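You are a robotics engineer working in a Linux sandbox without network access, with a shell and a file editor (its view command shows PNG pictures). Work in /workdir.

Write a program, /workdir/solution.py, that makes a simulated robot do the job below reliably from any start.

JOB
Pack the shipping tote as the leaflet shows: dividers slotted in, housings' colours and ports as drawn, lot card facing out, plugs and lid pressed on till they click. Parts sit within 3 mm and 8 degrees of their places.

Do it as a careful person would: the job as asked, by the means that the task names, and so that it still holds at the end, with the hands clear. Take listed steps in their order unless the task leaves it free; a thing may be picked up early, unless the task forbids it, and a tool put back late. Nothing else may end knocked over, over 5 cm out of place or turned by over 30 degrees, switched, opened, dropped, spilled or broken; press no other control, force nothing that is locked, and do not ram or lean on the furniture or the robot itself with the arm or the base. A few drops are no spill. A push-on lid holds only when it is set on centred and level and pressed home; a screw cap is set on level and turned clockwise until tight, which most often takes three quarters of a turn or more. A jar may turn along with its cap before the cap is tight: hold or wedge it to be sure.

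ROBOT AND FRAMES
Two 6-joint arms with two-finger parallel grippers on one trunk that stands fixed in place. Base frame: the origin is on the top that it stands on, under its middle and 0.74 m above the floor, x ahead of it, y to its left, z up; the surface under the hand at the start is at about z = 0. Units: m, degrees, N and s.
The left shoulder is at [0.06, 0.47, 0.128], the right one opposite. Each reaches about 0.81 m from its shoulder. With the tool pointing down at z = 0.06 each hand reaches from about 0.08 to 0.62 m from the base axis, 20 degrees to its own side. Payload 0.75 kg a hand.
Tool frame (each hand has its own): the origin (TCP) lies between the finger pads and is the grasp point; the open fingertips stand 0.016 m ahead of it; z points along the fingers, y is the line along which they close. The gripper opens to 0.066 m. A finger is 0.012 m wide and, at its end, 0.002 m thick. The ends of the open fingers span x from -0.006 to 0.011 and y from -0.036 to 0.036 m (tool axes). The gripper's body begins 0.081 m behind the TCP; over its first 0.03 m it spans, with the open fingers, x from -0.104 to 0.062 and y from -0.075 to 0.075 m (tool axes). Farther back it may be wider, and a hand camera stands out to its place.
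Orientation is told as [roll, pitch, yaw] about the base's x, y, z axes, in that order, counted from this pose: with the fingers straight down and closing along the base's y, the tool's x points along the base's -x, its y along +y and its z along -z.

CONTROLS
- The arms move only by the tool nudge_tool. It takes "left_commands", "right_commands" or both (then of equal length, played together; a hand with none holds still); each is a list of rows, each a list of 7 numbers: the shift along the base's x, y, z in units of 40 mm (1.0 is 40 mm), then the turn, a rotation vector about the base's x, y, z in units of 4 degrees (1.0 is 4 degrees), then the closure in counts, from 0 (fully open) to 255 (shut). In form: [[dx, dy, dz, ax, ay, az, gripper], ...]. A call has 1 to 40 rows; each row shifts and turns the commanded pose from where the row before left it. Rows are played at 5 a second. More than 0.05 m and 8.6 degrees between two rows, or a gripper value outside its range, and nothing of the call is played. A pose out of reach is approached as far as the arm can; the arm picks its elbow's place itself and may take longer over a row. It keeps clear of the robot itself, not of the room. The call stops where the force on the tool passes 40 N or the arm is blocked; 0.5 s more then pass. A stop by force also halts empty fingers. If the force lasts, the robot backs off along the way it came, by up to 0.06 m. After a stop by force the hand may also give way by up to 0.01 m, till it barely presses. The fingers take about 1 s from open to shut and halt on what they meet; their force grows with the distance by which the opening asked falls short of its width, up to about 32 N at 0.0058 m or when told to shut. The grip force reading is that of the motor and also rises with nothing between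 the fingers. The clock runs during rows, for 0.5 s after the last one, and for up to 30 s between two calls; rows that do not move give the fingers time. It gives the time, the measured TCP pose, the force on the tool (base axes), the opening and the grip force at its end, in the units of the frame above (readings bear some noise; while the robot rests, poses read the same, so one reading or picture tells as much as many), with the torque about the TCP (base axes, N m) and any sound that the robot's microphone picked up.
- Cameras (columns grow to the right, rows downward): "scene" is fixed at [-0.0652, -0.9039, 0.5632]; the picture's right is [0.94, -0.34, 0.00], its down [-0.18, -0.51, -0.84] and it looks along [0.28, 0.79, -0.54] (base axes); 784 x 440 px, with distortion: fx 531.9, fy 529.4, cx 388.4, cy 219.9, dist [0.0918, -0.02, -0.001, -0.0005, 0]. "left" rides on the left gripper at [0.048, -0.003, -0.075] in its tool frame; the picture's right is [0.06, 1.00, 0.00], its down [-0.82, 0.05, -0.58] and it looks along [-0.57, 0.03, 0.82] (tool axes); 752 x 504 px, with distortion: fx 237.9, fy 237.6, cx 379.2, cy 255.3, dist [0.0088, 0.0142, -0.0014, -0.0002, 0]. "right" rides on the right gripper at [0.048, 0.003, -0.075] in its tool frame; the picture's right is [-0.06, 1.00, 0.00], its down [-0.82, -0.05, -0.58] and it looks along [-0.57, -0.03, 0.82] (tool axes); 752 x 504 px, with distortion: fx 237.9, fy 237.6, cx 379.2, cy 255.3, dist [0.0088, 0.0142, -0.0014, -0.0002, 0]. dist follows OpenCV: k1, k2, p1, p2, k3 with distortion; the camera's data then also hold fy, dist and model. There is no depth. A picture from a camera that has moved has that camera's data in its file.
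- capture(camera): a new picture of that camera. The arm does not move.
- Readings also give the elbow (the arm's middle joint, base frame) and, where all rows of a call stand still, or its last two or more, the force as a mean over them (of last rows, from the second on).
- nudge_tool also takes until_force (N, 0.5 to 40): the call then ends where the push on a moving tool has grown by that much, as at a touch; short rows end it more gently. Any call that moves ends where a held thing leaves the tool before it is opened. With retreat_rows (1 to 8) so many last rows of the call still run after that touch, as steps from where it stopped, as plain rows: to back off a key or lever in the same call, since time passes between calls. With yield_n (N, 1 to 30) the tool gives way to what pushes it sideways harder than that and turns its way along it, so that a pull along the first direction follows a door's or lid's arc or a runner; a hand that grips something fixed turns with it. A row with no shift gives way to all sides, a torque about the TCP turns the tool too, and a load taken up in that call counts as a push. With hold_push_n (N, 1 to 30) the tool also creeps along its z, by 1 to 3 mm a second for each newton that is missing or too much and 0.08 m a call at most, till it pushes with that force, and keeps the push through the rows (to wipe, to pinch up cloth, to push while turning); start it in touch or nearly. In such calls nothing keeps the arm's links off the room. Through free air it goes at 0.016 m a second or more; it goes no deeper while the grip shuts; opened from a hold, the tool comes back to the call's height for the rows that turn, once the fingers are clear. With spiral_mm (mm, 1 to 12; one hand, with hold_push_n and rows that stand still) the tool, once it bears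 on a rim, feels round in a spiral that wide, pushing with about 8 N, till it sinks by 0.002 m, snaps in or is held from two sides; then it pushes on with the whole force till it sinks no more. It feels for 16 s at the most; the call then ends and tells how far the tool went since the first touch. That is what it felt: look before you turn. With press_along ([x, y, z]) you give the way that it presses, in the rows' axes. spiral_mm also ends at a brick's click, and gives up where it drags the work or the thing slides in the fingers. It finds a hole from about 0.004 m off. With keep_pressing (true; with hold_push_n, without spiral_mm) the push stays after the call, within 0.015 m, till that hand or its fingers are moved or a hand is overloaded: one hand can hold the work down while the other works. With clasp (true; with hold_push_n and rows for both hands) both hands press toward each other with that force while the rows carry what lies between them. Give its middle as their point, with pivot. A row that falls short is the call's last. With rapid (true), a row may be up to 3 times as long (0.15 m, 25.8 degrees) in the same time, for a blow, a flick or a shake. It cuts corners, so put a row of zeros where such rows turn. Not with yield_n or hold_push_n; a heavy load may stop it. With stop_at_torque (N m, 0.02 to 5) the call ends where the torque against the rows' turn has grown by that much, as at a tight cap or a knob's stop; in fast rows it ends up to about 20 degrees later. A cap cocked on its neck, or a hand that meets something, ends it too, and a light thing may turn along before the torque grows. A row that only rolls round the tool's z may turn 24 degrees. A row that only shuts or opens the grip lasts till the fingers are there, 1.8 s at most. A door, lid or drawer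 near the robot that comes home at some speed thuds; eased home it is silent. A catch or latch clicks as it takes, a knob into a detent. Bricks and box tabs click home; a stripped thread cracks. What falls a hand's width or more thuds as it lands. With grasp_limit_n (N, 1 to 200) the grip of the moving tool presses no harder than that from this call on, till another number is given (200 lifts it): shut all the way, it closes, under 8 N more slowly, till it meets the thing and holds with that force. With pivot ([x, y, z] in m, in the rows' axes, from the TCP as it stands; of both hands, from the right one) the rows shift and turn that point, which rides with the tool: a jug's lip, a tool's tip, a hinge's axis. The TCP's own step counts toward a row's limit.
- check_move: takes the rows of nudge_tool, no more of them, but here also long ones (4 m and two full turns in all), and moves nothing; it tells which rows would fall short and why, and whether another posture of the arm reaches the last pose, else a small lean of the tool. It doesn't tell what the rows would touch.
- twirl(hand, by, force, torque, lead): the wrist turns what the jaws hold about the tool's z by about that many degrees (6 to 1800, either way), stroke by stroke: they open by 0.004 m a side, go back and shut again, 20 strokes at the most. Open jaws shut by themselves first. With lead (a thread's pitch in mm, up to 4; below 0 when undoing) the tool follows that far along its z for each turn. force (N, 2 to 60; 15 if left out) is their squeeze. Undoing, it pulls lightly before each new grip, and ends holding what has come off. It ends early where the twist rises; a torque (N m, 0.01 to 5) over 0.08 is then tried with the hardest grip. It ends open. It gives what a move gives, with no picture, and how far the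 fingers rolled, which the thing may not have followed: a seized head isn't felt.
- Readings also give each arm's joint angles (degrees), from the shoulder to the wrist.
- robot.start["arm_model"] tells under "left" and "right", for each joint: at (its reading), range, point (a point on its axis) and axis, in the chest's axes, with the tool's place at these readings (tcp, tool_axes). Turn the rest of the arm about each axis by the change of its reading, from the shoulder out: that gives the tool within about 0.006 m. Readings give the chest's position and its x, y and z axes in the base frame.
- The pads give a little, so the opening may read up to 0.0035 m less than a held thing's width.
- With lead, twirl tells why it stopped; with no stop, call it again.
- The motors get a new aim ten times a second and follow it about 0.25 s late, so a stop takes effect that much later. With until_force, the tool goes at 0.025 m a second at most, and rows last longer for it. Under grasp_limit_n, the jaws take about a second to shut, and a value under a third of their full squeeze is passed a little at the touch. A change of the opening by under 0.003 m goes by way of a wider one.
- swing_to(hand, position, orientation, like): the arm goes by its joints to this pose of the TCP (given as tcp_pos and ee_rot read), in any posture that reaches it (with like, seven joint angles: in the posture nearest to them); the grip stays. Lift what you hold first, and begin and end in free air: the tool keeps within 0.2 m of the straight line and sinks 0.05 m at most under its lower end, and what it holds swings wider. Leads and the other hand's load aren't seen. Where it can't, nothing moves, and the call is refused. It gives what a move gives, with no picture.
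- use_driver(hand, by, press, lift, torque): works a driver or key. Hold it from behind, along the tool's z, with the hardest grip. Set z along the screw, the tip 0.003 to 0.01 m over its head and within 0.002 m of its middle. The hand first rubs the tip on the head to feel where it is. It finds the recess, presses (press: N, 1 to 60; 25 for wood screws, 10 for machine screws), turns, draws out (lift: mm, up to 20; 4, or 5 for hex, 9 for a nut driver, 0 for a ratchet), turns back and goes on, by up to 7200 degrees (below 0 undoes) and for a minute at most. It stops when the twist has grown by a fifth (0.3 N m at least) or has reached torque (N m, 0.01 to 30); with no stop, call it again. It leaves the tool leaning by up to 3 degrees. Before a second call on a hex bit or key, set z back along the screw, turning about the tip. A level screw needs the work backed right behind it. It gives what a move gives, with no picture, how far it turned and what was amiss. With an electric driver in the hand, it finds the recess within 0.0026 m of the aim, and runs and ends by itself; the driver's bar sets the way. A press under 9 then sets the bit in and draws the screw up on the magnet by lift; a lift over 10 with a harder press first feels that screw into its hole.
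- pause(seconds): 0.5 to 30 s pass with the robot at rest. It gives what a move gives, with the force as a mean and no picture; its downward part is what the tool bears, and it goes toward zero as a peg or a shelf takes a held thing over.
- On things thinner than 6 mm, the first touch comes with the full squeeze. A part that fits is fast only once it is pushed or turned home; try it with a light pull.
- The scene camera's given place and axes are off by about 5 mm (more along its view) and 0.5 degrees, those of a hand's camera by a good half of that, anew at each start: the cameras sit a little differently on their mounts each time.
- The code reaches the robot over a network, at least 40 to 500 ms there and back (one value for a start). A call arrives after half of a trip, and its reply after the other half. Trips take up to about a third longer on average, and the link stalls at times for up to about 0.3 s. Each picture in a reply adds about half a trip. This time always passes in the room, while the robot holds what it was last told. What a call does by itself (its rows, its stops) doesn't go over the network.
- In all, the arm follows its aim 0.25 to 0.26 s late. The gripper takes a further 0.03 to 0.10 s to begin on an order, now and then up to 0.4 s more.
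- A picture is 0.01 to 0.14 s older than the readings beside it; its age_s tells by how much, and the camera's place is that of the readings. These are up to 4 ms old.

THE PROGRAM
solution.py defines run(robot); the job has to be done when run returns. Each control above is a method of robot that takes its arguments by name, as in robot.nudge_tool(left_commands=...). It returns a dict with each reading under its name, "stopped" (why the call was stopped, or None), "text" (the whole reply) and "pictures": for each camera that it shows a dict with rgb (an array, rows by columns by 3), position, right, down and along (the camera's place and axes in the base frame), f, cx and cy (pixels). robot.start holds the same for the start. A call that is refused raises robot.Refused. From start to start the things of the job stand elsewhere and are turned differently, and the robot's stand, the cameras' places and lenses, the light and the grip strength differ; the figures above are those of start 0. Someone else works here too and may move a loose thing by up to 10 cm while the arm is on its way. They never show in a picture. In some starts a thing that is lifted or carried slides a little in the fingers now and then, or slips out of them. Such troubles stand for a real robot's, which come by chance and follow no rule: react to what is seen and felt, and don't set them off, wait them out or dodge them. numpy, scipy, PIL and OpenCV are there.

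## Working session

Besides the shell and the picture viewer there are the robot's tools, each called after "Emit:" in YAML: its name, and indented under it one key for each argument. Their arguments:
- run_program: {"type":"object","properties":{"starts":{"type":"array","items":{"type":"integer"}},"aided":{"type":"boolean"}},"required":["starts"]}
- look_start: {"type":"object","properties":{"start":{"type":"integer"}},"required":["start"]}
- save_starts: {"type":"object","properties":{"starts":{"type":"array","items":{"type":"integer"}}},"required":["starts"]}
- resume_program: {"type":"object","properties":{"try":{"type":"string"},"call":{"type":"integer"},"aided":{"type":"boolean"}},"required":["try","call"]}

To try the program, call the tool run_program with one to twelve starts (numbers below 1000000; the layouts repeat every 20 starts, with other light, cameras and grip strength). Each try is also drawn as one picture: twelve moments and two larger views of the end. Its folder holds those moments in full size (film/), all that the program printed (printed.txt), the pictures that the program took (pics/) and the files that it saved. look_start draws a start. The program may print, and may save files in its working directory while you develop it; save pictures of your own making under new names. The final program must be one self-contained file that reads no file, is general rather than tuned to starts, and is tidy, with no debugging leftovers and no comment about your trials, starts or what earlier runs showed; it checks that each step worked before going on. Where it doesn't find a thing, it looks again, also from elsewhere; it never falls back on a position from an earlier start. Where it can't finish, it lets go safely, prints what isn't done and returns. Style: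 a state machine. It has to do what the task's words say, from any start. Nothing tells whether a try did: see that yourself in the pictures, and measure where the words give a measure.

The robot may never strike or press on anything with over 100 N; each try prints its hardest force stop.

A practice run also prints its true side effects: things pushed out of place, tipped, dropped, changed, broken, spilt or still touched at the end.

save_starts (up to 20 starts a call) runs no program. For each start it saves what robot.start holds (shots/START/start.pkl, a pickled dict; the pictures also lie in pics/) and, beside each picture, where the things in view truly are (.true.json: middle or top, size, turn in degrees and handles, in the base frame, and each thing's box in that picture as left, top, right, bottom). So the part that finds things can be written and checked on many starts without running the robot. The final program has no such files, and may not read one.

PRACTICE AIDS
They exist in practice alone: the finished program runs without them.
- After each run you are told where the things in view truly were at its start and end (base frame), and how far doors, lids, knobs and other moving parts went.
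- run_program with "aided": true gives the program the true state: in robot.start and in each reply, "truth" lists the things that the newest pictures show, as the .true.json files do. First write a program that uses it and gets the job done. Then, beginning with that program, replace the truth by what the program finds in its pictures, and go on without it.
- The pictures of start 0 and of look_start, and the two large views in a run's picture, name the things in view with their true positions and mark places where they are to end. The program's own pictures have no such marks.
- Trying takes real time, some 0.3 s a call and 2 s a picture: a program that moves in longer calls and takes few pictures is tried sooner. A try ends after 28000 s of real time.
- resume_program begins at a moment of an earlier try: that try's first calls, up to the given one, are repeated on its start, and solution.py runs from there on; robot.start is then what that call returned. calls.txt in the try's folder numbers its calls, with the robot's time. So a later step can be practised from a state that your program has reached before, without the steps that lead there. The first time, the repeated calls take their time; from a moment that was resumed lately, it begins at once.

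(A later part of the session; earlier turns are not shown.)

Emit:
run_program:
  starts: [25,29,30,31,32,35,36,37,38,39]
  aided: true

```text
start 25: the program ran to its end; ended at 827 s after 576 calls; force stops 0; side effects: none; picture: runs/024_start25/film.png
truly, at the start (base frame, m): shipping tote middle [0.282, 0.068, 0.025], turned 94.0 degrees; long divider middle [0.254, 0.35, 0.021], turned -72.0 degrees; short divider middle [0.222, 0.34, 0.021], turned -72.0 degrees; short divider middle [0.19, 0.33, 0.021], turned -72.0 degrees; lot card middle [0.157, 0.319, 0.025], turned -72.0 degrees; valve housing middle [0.227, -0.259, 0.011], turned -20.0 degrees; valve housing middle [0.167, -0.129, 0.011], turned 59.0 degrees; valve housing middle [0.118, -0.244, 0.011], turned 35.0 degrees; valve housing middle [0.141, 0.104, 0.011], turned 105.0 degrees; valve housing middle [0.242, -0.125, 0.011], turned 79.0 degrees; valve housing middle [0.053, -0.162, 0.011], turned 23.0 degrees; port plug middle [0.195, -0.189, 0.011], turned 175.0 degrees; port plug middle [0.498, -0.382, 0.011], turned -166.0 degrees; port plug middle [0.11, -0.345, 0.011], turned -2.0 degrees; port plug middle [0.454, -0.353, 0.011], turned -64.0 degrees; port plug middle [0.338, -0.243, 0.011], turned -156.0 degrees
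truly, at the end (base frame, m): shipping tote middle [0.278, 0.072, 0.025], turned 94.0 degrees; lot card middle [0.349, 0.077, 0.028], turned 94.0 degrees; tote lid middle [0.27, 0.071, 0.057], turned -85.0 degrees; plug holder middle [0.258, -0.38, 0.007], turned -90.0 degrees; divider holder middle [0.207, 0.335, 0.008], turned -72.0 degrees; shipping tote leaflet middle [0.506, -0.098, 0.133], turned -85.0 degrees; red hose plug middle [0.255, 0.784, 0.008], turned -90.0 degrees; green pane cloth middle [0.325, -0.782, 0.012], its own corners [[0.258, -0.649, 0.005], [0.239, -0.911, 0.005], [0.409, -0.911, 0.005], [0.4, -0.655, 0.005]], 43% lying open; cloth tray middle [0.218, -0.783, 0.011], turned -90.0 degrees; red hose plug middle [0.255, 0.83, 0.008], turned -90.0 degrees
The tote is packed.

start 29: the program ran to its end; ended at 953 s after 664 calls; force stops 0; side effects: none; picture: runs/024_start29/film.png
truly, at the start (base frame, m): shipping tote middle [0.277, 0.057, 0.025], turned -95.0 degrees; long divider middle [0.3, 0.314, 0.021], turned -52.0 degrees; short divider middle [0.273, 0.293, 0.021], turned -52.0 degrees; short divider middle [0.246, 0.272, 0.021], turned -52.0 degrees; lot card middle [0.22, 0.251, 0.025], turned -52.0 degrees; valve housing middle [0.517, -0.428, 0.011], turned 124.0 degrees; valve housing middle [0.547, -0.309, 0.011], turned -61.0 degrees; valve housing middle [0.332, -0.121, 0.011], turned -172.0 degrees; valve housing middle [0.428, -0.229, 0.011], turned -97.0 degrees; valve housing middle [0.23, -0.322, 0.011], turned -101.0 degrees; port plug middle [0.3, -0.476, 0.011], turned -120.0 degrees; port plug middle [0.468, -0.141, 0.011], turned 48.0 degrees; port plug middle [0.252, -0.247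, 0.011], turned -74.0 degrees; port plug middle [0.617, -0.27, 0.011], turned -146.0 degrees; port plug middle [0.484, -0.094, 0.011], turned -105.0 degrees; port plug middle [0.302, -0.198, 0.011], turned -42.0 degrees
truly, at the end (base frame, m): shipping tote middle [0.278, 0.056, 0.025], turned -95.0 degrees; lot card middle [0.208, 0.063, 0.028], turned -96.0 degrees; tote lid middle [0.287, 0.055, 0.057], turned -95.0 degrees; plug holder middle [0.358, -0.38, 0.007], turned -90.0 degrees; divider holder middle [0.26, 0.283, 0.008], turned -52.0 degrees; cloth tray middle [0.318, -0.783, 0.011], turned -90.0 degrees; pink lens cloth middle [0.196, -0.783, 0.01], its own corners [[0.107, -0.642, 0.005], [0.141, -0.921, 0.005], [0.232, -0.924, 0.005], [0.286, -0.645, 0.005]], 53% lying open; green pane cloth middle [0.425, -0.782, 0.012], its own corners [[0.358, -0.649, 0.005], [0.339, -0.911, 0.005], [0.509, -0.911, 0.005], [0.5, -0.655, 0.005]], 43% lying open
The tote is packed.

start 30: the program ran to its end; ended at 1119 s after 707 calls; force stops 0; side effects: none; picture: runs/024_start30/film.png
truly, at the start (base frame, m): shipping tote middle [0.257, 0.063, 0.025], turned -69.0 degrees; long divider middle [0.257, 0.341, 0.021], turned -58.0 degrees; short divider middle [0.228, 0.323, 0.021], turned -58.0 degrees; short divider middle [0.199, 0.304, 0.021], turned -58.0 degrees; lot card middle [0.171, 0.286, 0.025], turned -58.0 degrees; valve housing middle [0.222, -0.389, 0.011], turned 20.0 degrees; valve housing middle [0.475, -0.294, 0.011], turned -63.0 degrees; valve housing middle [0.435, -0.044, 0.011], turned 113.0 degrees; valve housing middle [0.403, -0.23, 0.011], turned 77.0 degrees; valve housing middle [0.427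, 0.04, 0.011], turned -35.0 degrees; valve housing middle [0.092, -0.19, 0.011], turned -106.0 degrees; port plug middle [0.352, -0.279, 0.011], turned 98.0 degrees; port plug middle [0.496, -0.459, 0.011], turned 24.0 degrees; port plug middle [0.312, -0.212, 0.011], turned 97.0 degrees; port plug middle [0.215, -0.319, 0.011], turned -7.0 degrees; port plug middle [0.259, -0.261, 0.011], turned 119.0 degrees
truly, at the end (base frame, m): shipping tote middle [0.253, 0.062, 0.025], turned -69.0 degrees; lot card middle [0.186, 0.035, 0.028], turned -69.0 degrees; tote lid middle [0.261, 0.065, 0.057], turned 111.0 degrees; plug holder middle [0.358, -0.38, 0.007], turned -90.0 degrees; divider holder middle [0.212, 0.312, 0.008], turned -58.0 degrees; cloth tray middle [0.318, -0.783, 0.011], turned -90.0 degrees; pink lens cloth middle [0.196, -0.783, 0.01], its own corners [[0.107, -0.642, 0.005], [0.141, -0.921, 0.005], [0.232, -0.924, 0.005], [0.286, -0.645, 0.005]], 53% lying open; green pane cloth middle [0.425, -0.782, 0.012], its own corners [[0.358, -0.649, 0.005], [0.339, -0.911, 0.005], [0.509, -0.911, 0.005], [0.5, -0.655, 0.005]], 43% lying open; red hose plug middle [0.355, 0.83, 0.008], turned -90.0 degrees
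The tote is packed.

start 31: the program ran to its end; ended at 957 s after 602 calls; force stops 0; side effects: none; picture: runs/024_start31/film.png
truly, at the start (base frame, m): shipping tote middle [0.312, 0.064, 0.025], turned -99.0 degrees; long divider middle [0.312, 0.327, 0.021], turned -70.0 degrees; short divider middle [0.28, 0.315, 0.021], turned -70.0 degrees; short divider middle [0.248, 0.303, 0.021], turned -70.0 degrees; lot card middle [0.216, 0.291, 0.025], turned -70.0 degrees; valve housing middle [0.489, -0.024, 0.011], turned 90.0 degrees; valve housing middle [0.282, -0.267, 0.011], turned 26.0 degrees; valve housing middle [0.483, 0.145, 0.011], turned 63.0 degrees; valve housing middle [0.516, -0.378, 0.011], turned -93.0 degrees; valve housing middle [0.3, -0.123, 0.011], turned -99.0 degrees; valve housing middle [0.409, -0.282, 0.011], turned 107.0 degrees; port plug middle [0.318, -0.451, 0.011], turned 19.0 degrees; port plug middle [0.042, -0.094, 0.011], turned -81.0 degrees; port plug middle [0.198, -0.341, 0.011], turned -43.0 degrees; port plug middle [0.432, -0.085, 0.011], turned -167.0 degrees; port plug middle [0.211, -0.306, 0.011], turned -9.0 degrees
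truly, at the end (base frame, m): shipping tote middle [0.314, 0.065, 0.025], turned -99.0 degrees; lot card middle [0.244, 0.075, 0.028], turned -99.0 degrees; tote lid middle [0.323, 0.064, 0.057], turned 81.0 degrees; plug holder middle [0.358, -0.38, 0.007], turned -90.0 degrees; divider holder middle [0.265, 0.309, 0.008], turned -69.0 degrees; cloth tray middle [0.318, -0.783, 0.011], turned -90.0 degrees; red hose plug middle [0.355, 0.784, 0.008], turned -90.0 degrees; pink lens cloth middle [0.196, -0.783, 0.01], its own corners [[0.107, -0.642, 0.005], [0.14, -0.921, 0.005], [0.231, -0.924, 0.005], [0.286, -0.645, 0.005]], 53% lying open; green pane cloth middle [0.425, -0.782, 0.012], its own corners [[0.358, -0.649, 0.005], [0.339, -0.911, 0.005], [0.509, -0.911, 0.005], [0.5, -0.655, 0.005]], 43% lying open; red hose middle [0.244, 0.807, 0.004]
The tote is packed.

start 32: the program ran to its end; ended at 967 s after 658 calls; force stops 0; side effects: none; picture: runs/024_start32/film.png
truly, at the start (base frame, m): shipping tote middle [0.151, 0.034, 0.025], turned -98.0 degrees; long divider middle [0.333, 0.272, 0.021], turned -120.0 degrees; short divider middle [0.304, 0.289, 0.021], turned -120.0 degrees; short divider middle [0.274, 0.306, 0.021], turned -120.0 degrees; lot card middle [0.245, 0.323, 0.025], turned -120.0 degrees; valve housing middle [0.196, -0.315, 0.011], turned -45.0 degrees; valve housing middle [0.614, -0.333, 0.011], turned 130.0 degrees; valve housing middle [0.467, -0.102, 0.011], turned -10.0 degrees; valve housing middle [0.47, 0.056, 0.011], turned -40.0 degrees; valve housing middle [0.316, -0.115, 0.011], turned -7.0 degrees; valve housing middle [0.302, -0.196, 0.011], turned 148.0 degrees; port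 plug middle [0.439, -0.183, 0.011], turned -71.0 degrees; port plug middle [0.361, -0.256, 0.011], turned -91.0 degrees; port plug middle [0.505, -0.323, 0.011], turned -131.0 degrees; port plug middle [0.18, -0.14, 0.011], turned 156.0 degrees; port plug middle [0.21, -0.241, 0.011], turned -159.0 degrees
truly, at the end (base frame, m): shipping tote middle [0.153, 0.036, 0.025], turned -97.0 degrees; lot card middle [0.082, 0.044, 0.028], turned -97.0 degrees; tote lid middle [0.161, 0.035, 0.057], turned -97.0 degrees; plug holder middle [0.358, -0.38, 0.007], turned -90.0 degrees; divider holder middle [0.287, 0.299, 0.008], turned -119.0 degrees; red hose plug middle [0.355, 0.784, 0.008], turned -90.0 degrees; cloth tray middle [0.318, -0.783, 0.011], turned -90.0 degrees; pink lens cloth middle [0.196, -0.783, 0.01], its own corners [[0.107, -0.642, 0.005], [0.141, -0.921, 0.005], [0.232, -0.924, 0.005], [0.286, -0.645, 0.005]], 53% lying open; green pane cloth middle [0.425, -0.782, 0.012], its own corners [[0.358, -0.649, 0.005], [0.339, -0.911, 0.005], [0.509, -0.911, 0.005], [0.5, -0.655, 0.005]], 43% lying open; red hose middle [0.243, 0.807, 0.004]; red hose plug middle [0.355, 0.83, 0.008], turned -90.0 degrees
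The tote is packed.

start 35: the program ran to its end; ended at 963 s after 625 calls; force stops 0; side effects: none; picture: runs/024_start35/film.png
truly, at the start (base frame, m): shipping tote middle [0.288, 0.071, 0.025], turned -107.0 degrees; long divider middle [0.353, 0.367, 0.021], turned -88.0 degrees; short divider middle [0.319, 0.365, 0.021], turned -88.0 degrees; short divider middle [0.285, 0.364, 0.021], turned -88.0 degrees; lot card middle [0.251, 0.363, 0.025], turned -88.0 degrees; valve housing middle [0.461, -0.164, 0.011], turned 99.0 degrees; valve housing middle [0.515, -0.466, 0.011], turned 5.0 degrees; valve housing middle [0.458, 0.168, 0.011], turned 122.0 degrees; valve housing middle [0.61, -0.345, 0.011], turned 23.0 degrees; valve housing middle [0.324, -0.164, 0.011], turned -69.0 degrees; valve housing middle [0.21, -0.361, 0.011], turned -159.0 degrees; port plug middle [0.121, -0.277, 0.011], turned 79.0 degrees; port plug middle [0.48, -0.352, 0.011], turned 168.0 degrees; port plug middle [0.202, -0.102, 0.011], turned -3.0 degrees; port plug middle [0.42, -0.264, 0.011], turned -115.0 degrees; port plug middle [0.43, -0.491, 0.011], turned -170.0 degrees
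truly, at the end (base frame, m): shipping tote middle [0.288, 0.073, 0.025], turned -107.0 degrees; lot card middle [0.22, 0.093, 0.028], turned 73.0 degrees; tote lid middle [0.296, 0.07, 0.057], turned -107.0 degrees; divider holder middle [0.297, 0.365, 0.008], turned -88.0 degrees; plug holder middle [0.358, -0.38, 0.007], turned -90.0 degrees; cloth tray middle [0.318, -0.783, 0.011], turned -90.0 degrees; pink lens cloth middle [0.196, -0.783, 0.01], its own corners [[0.107, -0.642, 0.005], [0.141, -0.921, 0.005], [0.232, -0.924, 0.005], [0.286, -0.645, 0.005]], 53% lying open; green pane cloth middle [0.425, -0.782, 0.012], its own corners [[0.358, -0.649, 0.005], [0.339, -0.911, 0.005], [0.509, -0.911, 0.005], [0.5, -0.655, 0.005]], 43% lying open
The tote is packed.

start 36: the program ran to its end; ended at 1069 s after 650 calls; force stops 0; side effects: none; picture: runs/024_start36/film.png
truly, at the start (base frame, m): shipping tote middle [0.216, 0.084, 0.025], turned 78.0 degrees; long divider middle [0.291, 0.43, 0.021], turned -87.0 degrees; short divider middle [0.257, 0.428, 0.021], turned -87.0 degrees; short divider middle [0.223, 0.426, 0.021], turned -87.0 degrees; lot card middle [0.189, 0.425, 0.025], turned -87.0 degrees; valve housing middle [0.128, -0.127, 0.011], turned -177.0 degrees; valve housing middle [0.354, -0.053, 0.011], turned -104.0 degrees; valve housing middle [0.458, 0.057, 0.011], turned 126.0 degrees; valve housing middle [0.433, -0.241, 0.011], turned -32.0 degrees; valve housing middle [0.186, -0.244, 0.011], turned -159.0 degrees; valve housing middle [0.224, -0.133, 0.011], turned 71.0 degrees; port plug middle [0.474, -0.097, 0.011], turned 46.0 degrees; port plug middle [0.279, -0.371, 0.011], turned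 35.0 degrees; port plug middle [0.488, -0.319, 0.011], turned -29.0 degrees; port plug middle [0.62, -0.221, 0.011], turned -26.0 degrees; port plug middle [0.171, -0.172, 0.011], turned 119.0 degrees
truly, at the end (base frame, m): shipping tote middle [0.214, 0.092, 0.025], turned 78.0 degrees; lot card middle [0.284, 0.077, 0.028], turned 78.0 degrees; tote lid middle [0.206, 0.094, 0.057], turned 78.0 degrees; divider holder middle [0.238, 0.427, 0.008], turned -88.0 degrees; plug holder middle [0.358, -0.33, 0.007], turned -90.0 degrees; cloth tray middle [0.318, -0.733, 0.011], turned -90.0 degrees; pink lens cloth middle [0.196, -0.733, 0.01], its own corners [[0.107, -0.592, 0.005], [0.14, -0.871, 0.005], [0.231, -0.874, 0.005], [0.286, -0.595, 0.005]], 53% lying open; green pane cloth middle [0.425, -0.732, 0.012], its own corners [[0.358, -0.599, 0.005], [0.339, -0.861, 0.005], [0.509, -0.861, 0.005], [0.5, -0.605, 0.005]], 43% lying open
The tote is packed.

start 37: the program ran to its end; ended at 902 s after 614 calls; force stops 0; side effects: none; picture: runs/024_start37/film.png
truly, at the start (base frame, m): shipping tote middle [0.277, 0.067, 0.025], turned -81.0 degrees; long divider middle [0.335, 0.333, 0.021], turned -85.0 degrees; short divider middle [0.301, 0.33, 0.021], turned -85.0 degrees; short divider middle [0.267, 0.327, 0.021], turned -85.0 degrees; lot card middle [0.234, 0.324, 0.025], turned -85.0 degrees; valve housing middle [0.359, -0.107, 0.011], turned 101.0 degrees; valve housing middle [0.404, -0.452, 0.011], turned 173.0 degrees; valve housing middle [0.476, -0.056, 0.011], turned 49.0 degrees; valve housing middle [0.476, -0.197, 0.011], turned -59.0 degrees; valve housing middle [0.075, -0.101, 0.011], turned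 125.0 degrees; valve housing middle [0.35, -0.247, 0.011], turned 93.0 degrees; port plug middle [0.153, -0.215, 0.011], turned -13.0 degrees; port plug middle [0.463, -0.383, 0.011], turned -8.0 degrees; port plug middle [0.164, -0.137, 0.011], turned 46.0 degrees; port plug middle [0.229, -0.25, 0.011], turned -139.0 degrees; port plug middle [0.274, -0.228, 0.011], turned 9.0 degrees
truly, at the end (base frame, m): shipping tote middle [0.275, 0.068, 0.025], turned -81.0 degrees; lot card middle [0.205, 0.056, 0.028], turned -81.0 degrees; tote lid middle [0.284, 0.069, 0.057], turned -81.0 degrees; plug holder middle [0.358, -0.38, 0.007], turned -90.0 degrees; divider holder middle [0.279, 0.329, 0.008], turned -85.0 degrees; cloth tray middle [0.318, -0.783, 0.011], turned -90.0 degrees; red hose plug middle [0.355, 0.784, 0.008], turned -90.0 degrees; pink lens cloth middle [0.196, -0.783, 0.01], its own corners [[0.107, -0.642, 0.005], [0.14, -0.921, 0.005], [0.231, -0.924, 0.005], [0.286, -0.645, 0.005]], 53% lying open; green pane cloth middle [0.425, -0.782, 0.012], its own corners [[0.358, -0.649, 0.005], [0.339, -0.911, 0.005], [0.509, -0.911, 0.005], [0.5, -0.655, 0.005]], 43% lying open; red hose middle [0.244, 0.807, 0.004]
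The tote is packed.

start 38: the program ran to its end; ended at 903 s after 592 calls; force stops 0; side effects: none; picture: runs/024_start38/film.png
truly, at the start (base frame, m): shipping tote middle [0.234, 0.044, 0.025], turned 45.0 degrees; long divider middle [0.244, 0.305, 0.021], turned -55.0 degrees; short divider middle [0.216, 0.285, 0.021], turned -55.0 degrees; short divider middle [0.189, 0.266, 0.021], turned -55.0 degrees; lot card middle [0.161, 0.246, 0.025], turned -55.0 degrees; valve housing middle [0.201, -0.274, 0.011], turned -81.0 degrees; valve housing middle [0.303, -0.188, 0.011], turned 121.0 degrees; valve housing middle [0.187, -0.156, 0.011], turned -24.0 degrees; valve housing middle [0.351, -0.496, 0.011], turned -149.0 degrees; valve housing middle [0.499, -0.371, 0.011], turned -93.0 degrees; port plug middle [0.314, -0.313, 0.011], turned -68.0 degrees; port plug middle [0.312, -0.274, 0.011], turned 4.0 degrees; port plug middle [0.56, -0.331, 0.011], turned 11.0 degrees; port plug middle [0.412, -0.205, 0.011], turned -8.0 degrees; port plug middle [0.409, -0.128, 0.011], turned -178.0 degrees; port plug middle [0.47, -0.151, 0.011], turned -55.0 degrees
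truly, at the end (base frame, m): shipping tote middle [0.233, 0.042, 0.025], turned 45.0 degrees; lot card middle [0.283, -0.008, 0.028], turned 45.0 degrees; tote lid middle [0.227, 0.049, 0.057], turned 45.0 degrees; plug holder middle [0.358, -0.38, 0.007], turned -90.0 degrees; divider holder middle [0.203, 0.276, 0.008], turned -55.0 degrees; cloth tray middle [0.318, -0.783, 0.011], turned -90.0 degrees; pink lens cloth middle [0.196, -0.783, 0.01], its own corners [[0.107, -0.642, 0.005], [0.14, -0.921, 0.005], [0.231, -0.924, 0.005], [0.286, -0.645, 0.005]], 53% lying open; red hose plug middle [0.355, 0.784, 0.008], turned -90.0 degrees; green pane cloth middle [0.425, -0.782, 0.012], its own corners [[0.358, -0.649, 0.005], [0.339, -0.911, 0.005], [0.509, -0.911, 0.005], [0.5, -0.655, 0.005]], 43% lying open; red hose middle [0.244, 0.807, 0.004]
The tote is packed.

start 39: the program ran to its end; ended at 1075 s after 576 calls; force stops 0; side effects: none; picture: runs/024_start39/film.png
truly, at the start (base frame, m): shipping tote middle [0.329, 0.05, 0.025], turned -90.0 degrees; long divider middle [0.305, 0.339, 0.021], turned -110.0 degrees; short divider middle [0.273, 0.35, 0.021], turned -110.0 degrees; short divider middle [0.241, 0.362, 0.021], turned -110.0 degrees; lot card middle [0.209, 0.374, 0.025], turned -110.0 degrees; valve housing middle [0.505, -0.283, 0.011], turned 6.0 degrees; valve housing middle [0.277, -0.298, 0.011], turned -135.0 degrees; valve housing middle [0.495, -0.154, 0.011], turned -97.0 degrees; valve housing middle [0.45, 0.053, 0.011], turned -115.0 degrees; valve housing middle [0.425, -0.174, 0.011], turned -138.0 degrees; port plug middle [0.199, -0.231, 0.011], turned 143.0 degrees; port plug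 middle [0.269, -0.445, 0.011], turned -33.0 degrees; port plug middle [0.369, -0.104, 0.011], turned -15.0 degrees; port plug middle [0.55, -0.414, 0.011], turned -149.0 degrees; port plug middle [0.166, -0.346, 0.011], turned -86.0 degrees; tote lid middle [0.58, 0.372, 0.014], turned 142.0 degrees
truly, at the end (base frame, m): shipping tote middle [0.325, 0.054, 0.025], turned -90.0 degrees; lot card middle [0.254, 0.053, 0.028], turned -90.0 degrees; tote lid middle [0.334, 0.054, 0.057], turned 90.0 degrees; plug holder middle [0.358, -0.38, 0.007], turned -90.0 degrees; divider holder middle [0.255, 0.357, 0.008], turned -110.0 degrees; cloth tray middle [0.318, -0.783, 0.011], turned -90.0 degrees; red hose plug middle [0.355, 0.784, 0.008], turned -90.0 degrees; pink lens cloth middle [0.196, -0.783, 0.01], its own corners [[0.107, -0.642, 0.005], [0.141, -0.921, 0.005], [0.232, -0.924, 0.005], [0.286, -0.645, 0.005]], 53% lying open; green pane cloth middle [0.425, -0.782, 0.012], its own corners [[0.358, -0.649, 0.005], [0.339, -0.911, 0.005], [0.509, -0.911, 0.005], [0.5, -0.655, 0.005]], 43% lying open; red hose middle [0.243, 0.807, 0.004]; red hose plug middle [0.355, 0.83, 0.008], turned -90.0 degrees
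The tote is packed.
```

```bash
cd /workdir; cp -r src src_024; R=$(ls runs | grep ^024); ./judge $R; ./ev $R; ls runs/024_start25 runs/024_start25/film
```

```text
start25 long 1.0/0 shor 1.3/0 valv 1.5/0 port(5!) 1.6/1 lot 0.1/0 tote(0!) 0.0/0 | tote moves
start29 long 0.3/0 shor 0.9/0 valv 1.6/0 port 1.7/2 lot 1.3/0 tote 0.3/0 | tote moves
start30 long 0.4/0 shor 0.8/0 valv 1.9/0 port 2.4/3 lot 1.5/0 tote(0!) 0.0/0 | tote moves
start31 long 0.6/0 shor 0.3/0 valv 1.2/0 port(5!) 1.4/0 lot 1.2/0 tote(0!) 0.0/0 | tote moves
start32 long 0.8/0 shor 1.7/0 valv 1.4/0 port(5!) 1.4/0 lot 0.7/0 tote(0!) 0.0/0 | tote moves
start35 long 0.6/0 shor 0.7/0 valv 1.4/0 port(5!) 1.3/1 lot 0.9/0 tote(0!) 0.0/0 | tote moves
start36 long 1.1/0 shor 0.7/0 valv 1.0/0 port 1.5/3 lot 0.3/0 tote 0.7/0 | tote moves
start37 long 0.9/0 shor 0.3/0 valv 1.6/0 port 2.1/1 lot 0.9/0 tote 0.4/0 | tote moves
start38 long 0.4/0 shor 0.5/0 valv 1.6/0 port 2.0/2 lot 0.6/0 tote 0.8/0 | tote moves
start39 long 1.0/0 shor 0.1/0 valv 1.5/0 port 1.5/2 lot 1.0/0 tote 0.1/0 | tote moves
== 024_start25
 longL shorL shorL purpR purpR | 194 purpR c0.8 l0 RELAY: purpL | 233 oranL c0.7 l3: s254 S ok | 267 oranR c2.1 l15: s288 S ok | 306 oranR c0.7 l0 RELAY: oranL plugR plugR plugR plugR plugR plugR | 498 lotL c0.6 l0: h!513 s518 h!523 S ok ok lid(L [576 The tote is packed.]
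== 024_start29
 longL shorL shorL purpR purpR | 224 purpR c5.3 l15 RELAY: purpL | 262 oranR c0.7 l3: s283 S ok oranR | 323 oranR c0.6 l0 RELAY: oranL plugR plugR plugR plugR plugR plugR | 594 lotL c0.4 l0: h!608 S ok p!622 p!622 p!624 ok lid(L [664 The tote is packed.]
== 024_start30
 longL shorL shorL purpR | 190 purpR c3.5 l15: s216 S ok | 229 purpL c3.6 l15: m!232 | 232 purpR c0.9 l0 RELAY: purpL oranR | 297 oranR c1.0 l3: s317 S ok oranL plugR plugR plugR plugR | 456 plugR c2.3 l15: [468 insert: the plug SLIPers] EX479+ plugR | 504 plugR c0.2 l5 RELAY FALLEN: [516 set_down: the plug has turned in the fingers] ok <521 carry SET_DOWN r 0.4> | 528 plugR c9.8 l55 RELAY FALLEN: plugL | 639 lotL c0.4 l0: S ok ok lid(L [707 The tote is packed.]
== 024_start31
 longL shorL shorL purpL purpR | 216 purpR c5.7 l30 RELAY: | 233 purpL c1.2 l3: m!236 purpL | 265 oranR c0.7 l3: s285 S ok oranR | 322 oranR c0.7 l0 RELAY: oranL plugR plugR plugR plugR plugL | 484 plugR c0.2 l0 RELAY: plugL | 529 lotL c0.4 l0: h!545 S ok p!558 p!558 p!560 ok lid(L [602 The tote is packed.]
== 024_start32
 longL shorL shorL purpR purpR purpR oranR oranR oranL plugR plugR plugR plugR plugR plugR | 542 lotL c3.6 l15: h!560 S ok p!576 p!576 p!578 ok | 580 lid(L c0.0 l0: [602 insert: the tote is not where it was] <605 carry INSERT l 0.2> s627 S ok [658 The tote is packed.]
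== 024_start35
 longL shorL shorL purpL | 177 purpR c1.0 l3: m!180 | 180 purpR c0.9 l0 RELAY: purpL purpR oranR oranR | 300 oranR c3.4 l15 RELAY: oranL plugR plugR plugL plugR plugL plugR | 551 lotL c0.6 l0: h!564 S ok p!578 p!578 p!580 ok lid(L [625 The tote is packed.]
== 024_start36
 longL shorL shorL purpR purpL purpL oranR oranR | 298 oranR c1.2 l0 RELAY: oranL plugR plugR plugR plugR plugR plugR | 554 lotL c10.5 l30: h!569 S ok ok | 583 lid(L c0.0 l0: [593 insert: the lid SLIPers] EX602+ | 602 lid(L c0.0 l0: [613 insert: the tote is not where it was] <616 carry INSERT l 0.0> S ok [650 The tote is packed.]
== 024_start37
 longL shorL shorL | 158 purpR c1.1 l3: m!161 purpR | 185 purpR c1.8 l15 RELAY: purpL purpR | 249 oranR c0.7 l3: [258 pick: the orange SLIP] EX269+ oranR | 294 oranR c2.2 l15: [306 insert: the orange slipped out of the fi] EX317+ oranR oranL plugR plugR plugR plugL plugR plugR | 531 lotL c0.4 l0: S ok p!558 p!560 ok | 562 lid(L c0.0 l0: s585 S ok [614 The tote is packed.]
== 024_start38
 longL shorL shorL purpR purpR | 212 purpR c2.0 l15 RELAY: m!216 | 218 purpR c2.0 l15 RELAY: purpL oranR oranR | 313 oranR c5.7 l15 RELAY: oranL plugR plugR plugR plugR plugR plugR | 511 lotL c0.5 l0: S ok p!542 p!544 ok lid(L [592 The tote is packed.]
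== 024_start39
 longL shorL shorL purpR purpL | 199 purpR c2.6 l15: [210 insert: the right arm was stopped: it fell short] <213 carry INSERT r 2.0> S ok oranR oranL oranR plugR plugR plugR plugR plugL plugR | 510 lotL c5.2 l15: S ok p!537 ok lid(L [576 The tote is packed.]
runs/024_start25:
calls.txt
film
film.png
log.txt
pics
printed.txt
rec.pkl
solution.py

runs/024_start25/film:
00_0s.png
01_39s.png
02_64s.png
03_99s.png
04_149s.png
05_208s.png
06_256s.png
07_359s.png
08_497s.png
09_651s.png
10_726s.png
11_827s.png
```

View /workdir/runs/024_start35/film.png

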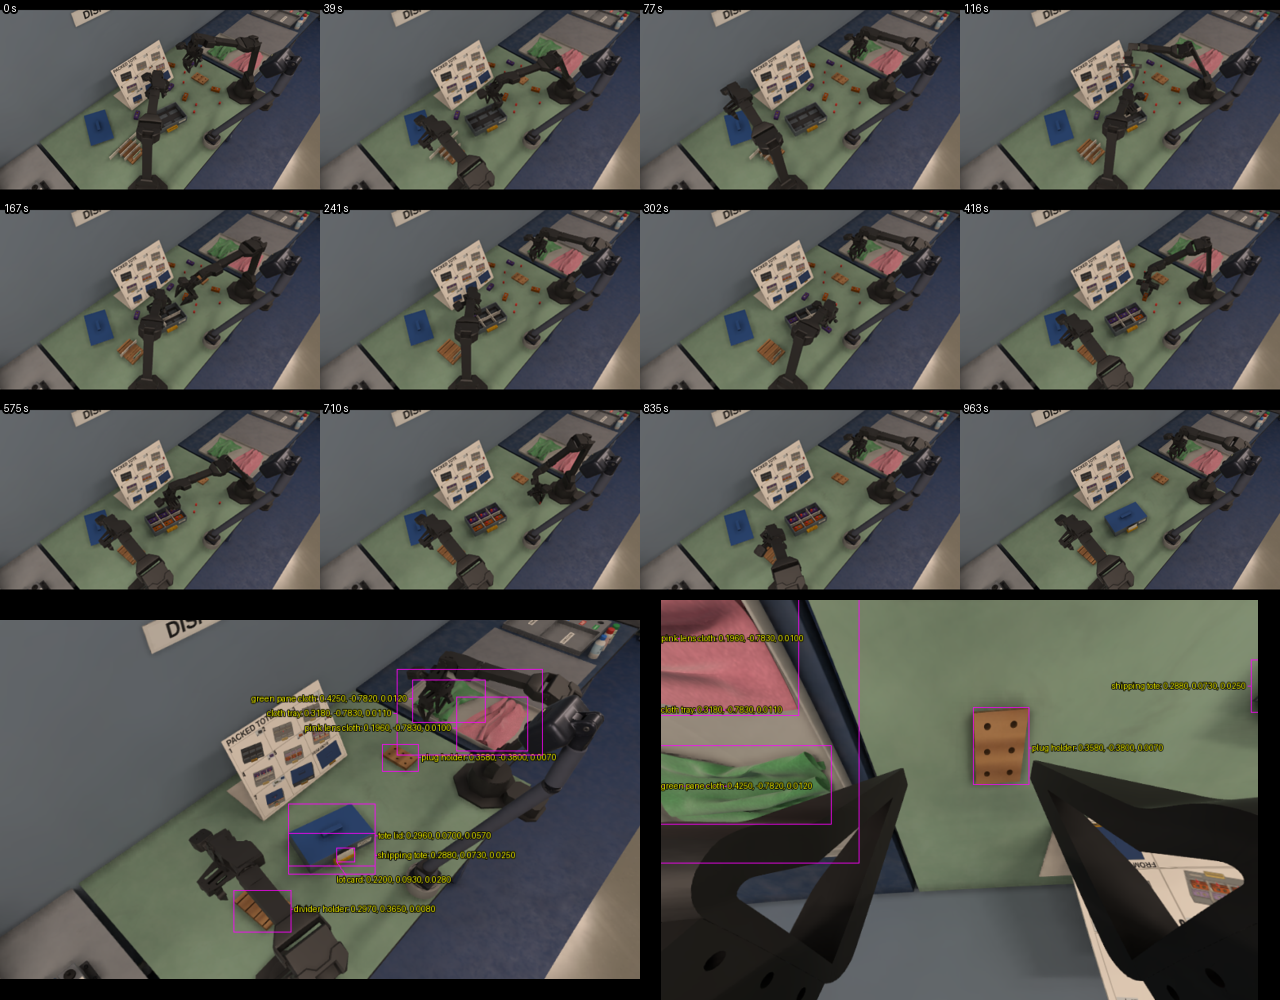

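```bash
cd /workdir && cat > dev/k6.py <<'E'
"the packed card as seen from outside, in the best picture of each run"
import sys;sys.path.insert(0,'/workdir/dev')
from rp import *
ims=[];lab=[]
for run in sys.argv[1:]:
    L=recs(run);best={}
    for n,(mm,k,r) in enumerate(L):
        if mm!='capture': continue
        T={t['name']:np.array(t['centre']) for t in r['truth']}
        if 'lot card' not in T or 'shipping tote' not in T: continue
        out=T['lot card']-T['shipping tote']
        if np.linalg.norm(out[:2])>0.085: continue
        out[2]=0;out/=np.linalg.norm(out);p=r['pictures'][k['camera']];d=np.array(p['position'])-T['lot card']
        x=np.array([p['right'],p['down'],p['along']])@-d;px=x[:2]/x[2]*p['f']+(p['cx'],p['cy'])
        for s in (1,-1):
            sc=s*d@out/np.linalg.norm(d)**2*(1 if s>0 or T['lot card'][2]>0.07 else 0)
            if x[2]>0 and sc>best.get(s,(0,))[0] and np.linalg.norm(d)>0.13: best[s]=(sc,n,px)
    for s in best:
        _,n,px=best[s];ims.append(cv2.resize(cv2.getRectSubPix(pic(run,n),(130,130),tuple(px.tolist())),(260,260),interpolation=cv2.INTER_CUBIC));lab.append('%s:%d %s'%(run[9:],n,'out' if s>0 else 'in'))
mont(ims,6,'v/m.png',1,lab)
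E
rm -f v/m.png; python3 dev/k6.py $(ls runs | grep ^024)
```

```text
(no output)
```

View /workdir/v/m.png

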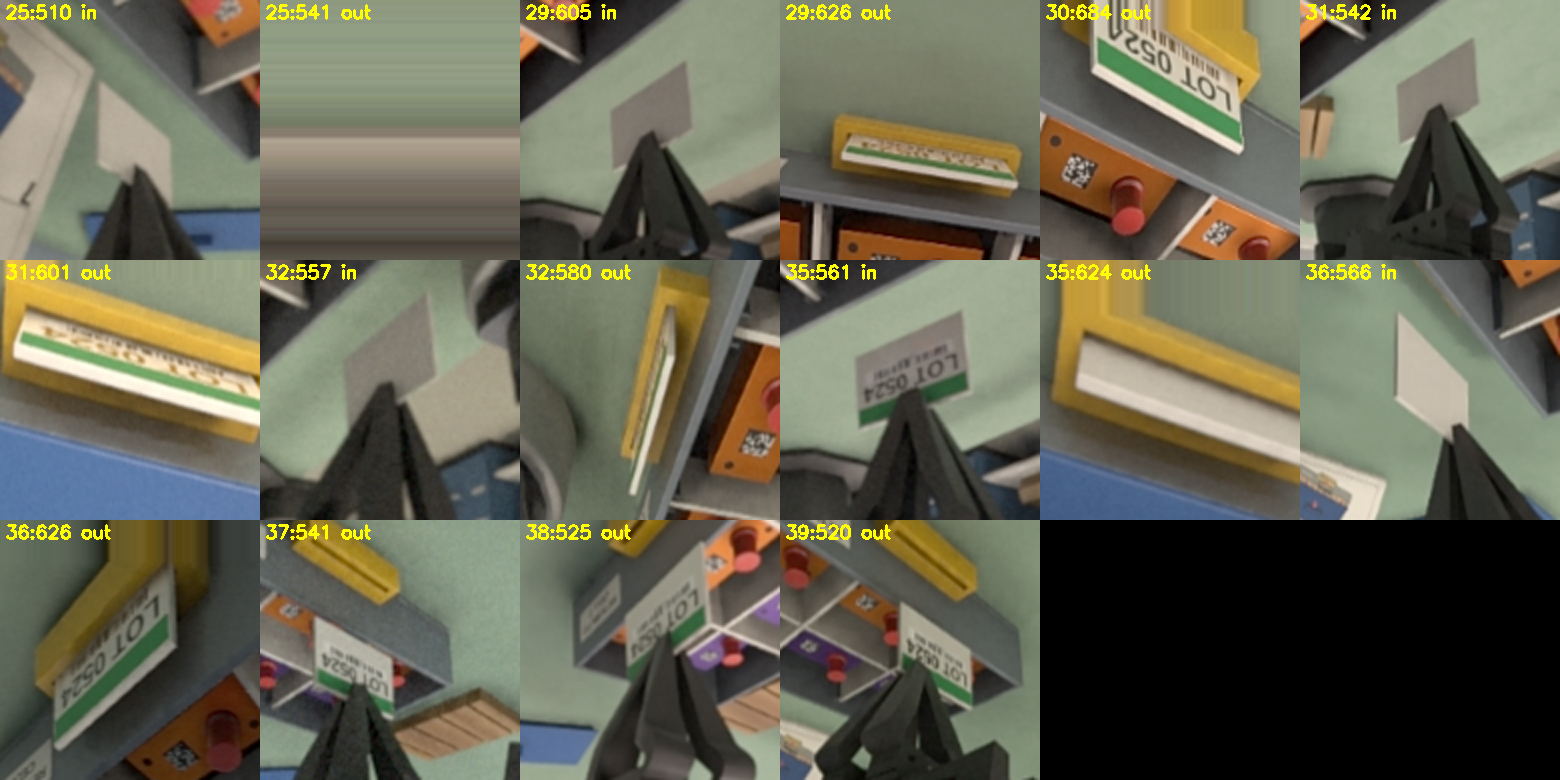

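```bash
cd /workdir && python3 - <<'E'
import sys,os;sys.path.insert(0,'dev')
from rp import *
for run in sorted(r for r in os.listdir('runs') if r[:3] in('021','022','023','024')):
    L=recs(run);o=None;first=None
    for n,(mm,k,r) in enumerate(L):
        T={t['name']:t for t in r.get('truth',[])}
        if 'lot card' in T and first is None: first=T['lot card']['yaw']
        if 'lot card' in T and 'shipping tote' in T and np.linalg.norm(np.subtract(T['lot card']['centre'],T['shipping tote']['centre']))<0.08: o=(T['lot card']['yaw']-T['shipping tote']['yaw']+90)%360-90
    print(run,first,o,re.findall(r'lot \(.*?\)',open(f'runs/{run}/log.txt').read())[:4])
E
sed -n 80,226p src/60_recognition.py
```

```text
021_start10 -58.0 None ['lot (164,287,24 y122)', 'lot (164,287,24 y122)']
021_start11 -70.0 None ['lot (220,293,24 y108)', 'lot (220,293,24 y108)', 'lot (220,293,24 y108)', 'lot (220,293,24 y108)']
021_start12 -120.0 None ['lot (242,323,25 y58)', 'lot (242,323,25 y58)', 'lot (242,323,25 y58)', 'lot (242,323,25 y58)']
021_start14 -95.0 0.0 ['lot (198,278,24 y85)', 'lot (198,278,24 y85)', 'lot (198,278,24 y85)', 'lot (198,278,24 y85)']
021_start15 -88.0 1.0 ['lot (256,362,25 y93)', 'lot (256,362,25 y93)', 'lot (256,362,25 y93)', 'lot (256,362,25 y92)']
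021_start16 -87.0 None ['lot (186,423,24 y93)', 'lot (186,423,24 y93)', 'lot (186,423,24 y93)', 'lot (186,423,24 y93)']
021_start18 -55.0 None ['lot (164,247,24 y128)', 'lot (164,247,24 y128)', 'lot (164,247,24 y128)', 'lot (164,247,24 y128)']
021_start9 -52.0 None ['lot (221,250,24 y127)', 'lot (221,250,24 y127)', 'lot (221,250,24 y127)', 'lot (221,250,24 y127)']
022_start12 -120.0 180.0 ['lot (242,323,25 y59)', 'lot (242,323,25 y59)', 'lot (242,323,25 y59)', 'lot (242,323,25 y59)']
022_start14 -95.0 0.0 ['lot (198,277,23 y85)', 'lot (198,277,23 y85)', 'lot (196,277,25 y85)', 'lot (197,277,25 y85)']
023_start20 -86.0 180.0 ['lot (137,331,25 y94)', 'lot (137,331,25 y94)', 'lot (137,331,25 y94)', 'lot (137,331,25 y94)']
023_start21 -58.0 1.0 ['lot (146,299,25 y122)', 'lot (146,299,25 y122)', 'lot (146,299,25 y122)', 'lot (146,299,25 y122)']
023_start22 -84.0 0.0 ['lot (266,365,25 y98)', 'lot (266,365,25 y98)', 'lot (266,365,25 y98)', 'lot (266,365,25 y98)']
023_start23 -115.0 0.0 ['lot (185,384,24 y64)', 'lot (185,384,24 y64)', 'lot (185,384,24 y64)', 'lot (185,384,24 y64)']
023_start24 -104.0 1.0 ['lot (214,337,23 y75)', 'lot (214,337,23 y75)', 'lot (214,337,23 y75)', 'lot (214,337,23 y75)']
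023_start26 -76.0 0.0 ['lot (123,289,24 y105)', 'lot (123,289,24 y105)', 'lot (123,289,24 y105)', 'lot (121,286,25 y103)']
023_start27 -79.0 -1.0 ['lot (246,351,25 y101)', 'lot (246,351,25 y101)', 'lot (246,351,25 y101)', 'lot (246,351,25 y101)']
023_start28 -65.0 0.0 ['lot (154,285,24 y-63)', 'lot (154,285,24 y-63)']
023_start33 -74.0 0.0 ['lot (265,289,24 y103)', 'lot (265,289,24 y103)', 'lot (265,289,24 y103)', 'lot (265,289,24 y103)']
023_start37 -85.0 180.0 ['lot (239,327,24 y95)', 'lot (239,327,24 y95)', 'lot (239,327,24 y95)', 'lot (239,327,24 y95)']
024_start25 -72.0 0.0 ['lot (158,322,23 y-70)', 'lot (158,322,23 y-70)']
024_start29 -52.0 -1.0 ['lot (221,250,24 y127)', 'lot (221,250,24 y127)', 'lot (221,250,24 y127)', 'lot (221,250,24 y127)']
024_start30 -58.0 0.0 ['lot (165,286,24 y122)', 'lot (165,286,24 y122)', 'lot (165,286,24 y122)', 'lot (162,285,25 y122)']
024_start31 -70.0 0.0 ['lot (219,293,24 y108)', 'lot (219,293,24 y108)', 'lot (219,293,24 y108)', 'lot (219,293,24 y108)']
024_start32 -120.0 0.0 ['lot (242,324,25 y59)', 'lot (242,324,25 y59)', 'lot (240,325,25 y60)', 'lot (242,324,25 y59)']
024_start35 -88.0 180.0 ['lot (255,362,25 y94)', 'lot (255,362,25 y94)', 'lot (255,362,25 y94)', 'lot (255,362,25 y94)']
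024_start36 -87.0 0.0 ['lot (185,423,25 y92)', 'lot (185,423,25 y92)', 'lot (185,423,25 y92)', 'lot (185,423,25 y92)']
024_start37 -85.0 0.0 ['lot (239,327,24 y95)', 'lot (239,327,24 y95)', 'lot (239,327,24 y95)', 'lot (239,327,24 y95)']
024_start38 -55.0 0.0 ['lot (166,251,24 y-52)', 'lot (166,251,24 y-52)']
024_start39 -110.0 0.0 ['lot (203,374,25 y67)', 'lot (203,374,25 y67)', 'lot (202,374,25 y69)', 'lot (203,374,25 y67)']
             for shape in shapes for guess in guesses(view, pixels, shape, wood)]
    least = max(0.3, 0.7 * max(overlap for overlap, _ in rough))
    best, best_score = None, 1.1
    for guess in (guess for overlap, guess in rough if overlap > least):
        size = guess.shape.body.half[0] / MM
        fit = match(view, guess, on_table(guess.pose, 2 + size / 25, min(200 / size, 8)), wood)
        thing = faced([view], Thing(guess.shape, fit.pose))
        score = view.overlap(pixels, thing.corners) + 0.7 * fit.share + 0.08 * thing.upright
        score += 0.3 * (contrast(view, thing) or 0)
        if score > best_score:
            best, best_score = thing, score
    if best is not None and not best.upright and length(best.middle - view.eye) > 0.29:
        best.unsure = True
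    return best


def whole(view, pixels):
    """Whether a patch lies clear of the picture's border and of what covers it."""
    outline = cv2.convexHull(pixels.astype(np.int32))
    return bool(view.shows(outline + np.array(list(product((-2, 2), repeat=2))), 1).all())


def parts_in(view, shapes, wood):
    """Each patch of these shapes' colours: the shapes, its place and the thing, if it is one."""
    plates = [shape for shape in shapes if shape.colour & WHITE]
    groups = [([s], s.colour) for s in shapes if s not in plates] + [(plates, WHITE | GREEN)]
    for group, colour in groups:
        for pixels in view.blobs(colour, 25, closed=3) if group else ():
            middle = view.locate(pixels.mean(0), 0.015)[0]
            if in_workspace(middle):
                plain = length(middle - view.eye) < 0.5 and (LID in group or whole(view, pixels))
                yield group, middle, recognise(view, pixels, group, wood) if plain else None


class Silhouette:
    """A patch that a thing has to cover, and not to stick out of where it is in sight."""

    def __init__(self, view, pixels, colour, solids):
        self.view = view
        stretch = np.linalg.cholesky(np.linalg.inv(np.cov(pixels.T) + np.eye(2)))
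        self.ways = np.vstack([unit(compass(16)[:, :2] @ stretch.T), compass(12)[:, :2]]).T
        self.extent = (pixels @ self.ways).max(0)
        self.beyond = cv2.distanceTransform(view.free & (view.classes & colour == 0),
                                            cv2.DIST_L2, 5)
        grid = np.moveaxis(np.mgrid[:view.size[1]:3, :view.size[0]:3][::-1], 0, -1)
        rays = view.rays(grid).reshape(*grid.shape[:2], 3)
        self.free = np.ones(grid.shape[:2])
        for into, solid in solids:
            enter, leave = solid.crossing(apply(into, view.eye), rays @ into[:3, :3].T, 0)
            self.free = np.where((0 < enter) & (enter < leave), np.minimum(self.free, enter),
                                 self.free)

    def misses(self, points):
        """By how many pixels each set of points falls short of the patch, or sticks out."""
        pixels = self.view.project(points)
        index = np.moveaxis(pixels, -1, 0)[::-1]
        shown = length(points - self.view.eye) < map_coordinates(self.free, index / 3, order=0) + 0.003
        return np.hstack([np.maximum(self.extent - (pixels @ self.ways).max(1) - 0.5, 0),
                          0.7 * shown * map_coordinates(self.beyond, index, order=1)])


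def descended(misses, poses, scale, rounds):
    """Poses moved so that their misses are least, the best first, and what they miss by."""
    def softened(some):
        miss = misses(some.reshape(-1, 4, 4)).reshape(*some.shape[:2], -1)
        return miss / (1 + miss / 3) ** 0.5

    for _ in range(rounds):
        miss = softened(poses[:, None] @ motion(np.eye(7, 6) * scale))
        slopes = miss[:, :6] - miss[:, 6:]
        steps = [-np.linalg.solve(slopes @ slopes.transpose(0, 2, 1) + damping * np.eye(6),
                                  slopes @ miss[:, 6, :, None])[..., 0] * stride
                 for damping, stride in ((1e-3, 2), (1e-3, 1), (0.1, 1), (3, 1), (1, 0))]
        tried = np.stack([poses @ motion(step * scale) for step in steps], axis=1)
        costs = (softened(tried) ** 2).mean(-1)
        poses = tried[np.arange(len(poses)), costs.argmin(1)]
    return poses[np.argsort(costs.min(1))], np.sqrt(costs.min())


def posed(shape, sightings, solids):
    """The thing, lying anyhow, that makes these patches in these views; None if none does."""
    ways = [(view.eye, view.rays(pixels.mean(0))[0]) for view, pixels in sightings]
    across = [(eye, np.eye(3) - np.outer(way, way)) for eye, way in ways]
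    middle = np.linalg.solve(sum(a for _, a in across) + np.diag(UP),
                             sum(a @ eye for eye, a in across) + 0.02 * UP)
    outlines = [Silhouette(*sighting, shape.colour, nearby(solids, middle, 0.2))
                for sighting in sightings]
    near = nearby(solids, middle, length(shape.body.half) + 0.02)
    skin = np.vstack([solid.corners if isinstance(solid, Drum) else solid.skeleton(0.02)
                      for solid in shape.solids]) - shape.body.middle

    def misses(poses):
        points = skin @ poses[:, :3, :3].transpose(0, 2, 1) + poses[:, None, :3, 3]
        room = np.min([points[..., 2]] + [solid.distance(apply(into, points)) + MM
                                          for into, solid in near], axis=0)
        return np.hstack([outline.misses(points) for outline in outlines]
                         + [np.maximum(-room, 0) / MM])

    levers = np.sqrt(shape.body.half @ shape.body.half - shape.body.half ** 2)
    scale = 0.4 * MM / np.r_[1, 1, 1, levers]
    turns = Rotation.random(60, np.random.default_rng(0)).as_rotvec()
    poses, _ = descended(misses, shift(*middle) @ motion(np.c_[0 * turns, turns]), scale, 12)
    poses, miss = descended(misses, poses[:15], scale, 20)
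    thing = Thing(shape, poses[0] @ shift(*-shape.body.middle))
    return faced([view for view, _ in sightings], thing) if miss < 0.9 else None


def wood_in(view):
    """The wooden rack and board, as far as a picture shows them."""
    patches = list(view.blobs(WOOD, 60, opened=5))
    if not patches:
        return
    cell, corner = 0.004, np.array([-0.2, -0.8])
    cells = (view.locate(np.vstack(patches)[::2], WOOD_HEIGHT * 0.8)[:, :2] - corner) / cell
    ground = np.zeros((400, 400), np.uint8)
    ground[tuple(np.clip(np.rint(cells), 0, 399).astype(int).T)] = 1
    ground = cv2.morphologyEx(ground, cv2.MORPH_CLOSE, np.ones((9, 9), np.uint8))
    count, labels = cv2.connectedComponents(ground)
    for label in range(1, count):
        pose, long, wide = rectangle(np.argwhere(labels == label) * cell + corner)
        if 0.04 < wide and long < 0.2 and in_workspace(pose[:3, 3]):
            x, y = long / 2 / MM, wide / 2 / MM
            yield Thing(obstacle("wood", Block((-x, x), (-y, y), (0, WOOD_HEIGHT / MM))), pose)


def totes_in(view):
    """The places of grey patches that are about as large as the tote."""
    for pixels in view.blobs(NEUTRAL, 2500, opened=13, closed=3):
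        pose, long, wide = view.footprint(pixels, 0.04)
        if 0.14 < long < 0.36 and 0.09 < wide < 0.26 and in_workspace(pose[:3, 3]):
            yield from (pose, pose @ turn_z(np.pi / 2))


def holder_side(view, pose):
    """The tote's pose, turned so that its card holder is on the yellow; None if unclear."""
    top = patch((-33, 33), (-85, -71), (20, 20))
    poses = [pose, pose @ turn_z(np.pi)]
    shares = [view.share(apply(turned, top), YELLOW) for turned in poses]
    return poses[np.argmax(shares)] if max(shares) > 0.15 + min(shares) else None


def leaflet_in(view, near):
    guess = near @ LEAFLET_LEAN
    covariance = on_table(guess, 70, 5, 3, 0.5)
    start = view.search(LEAFLET.body, WHITE, guess, covariance, rim=0.02, rounds=9)
    fit = view.fit(LEAFLET.edges, guess, covariance, start=start)
    return Thing(LEAFLET, fit.pose) if fit.good(0.6, 60) else None
```

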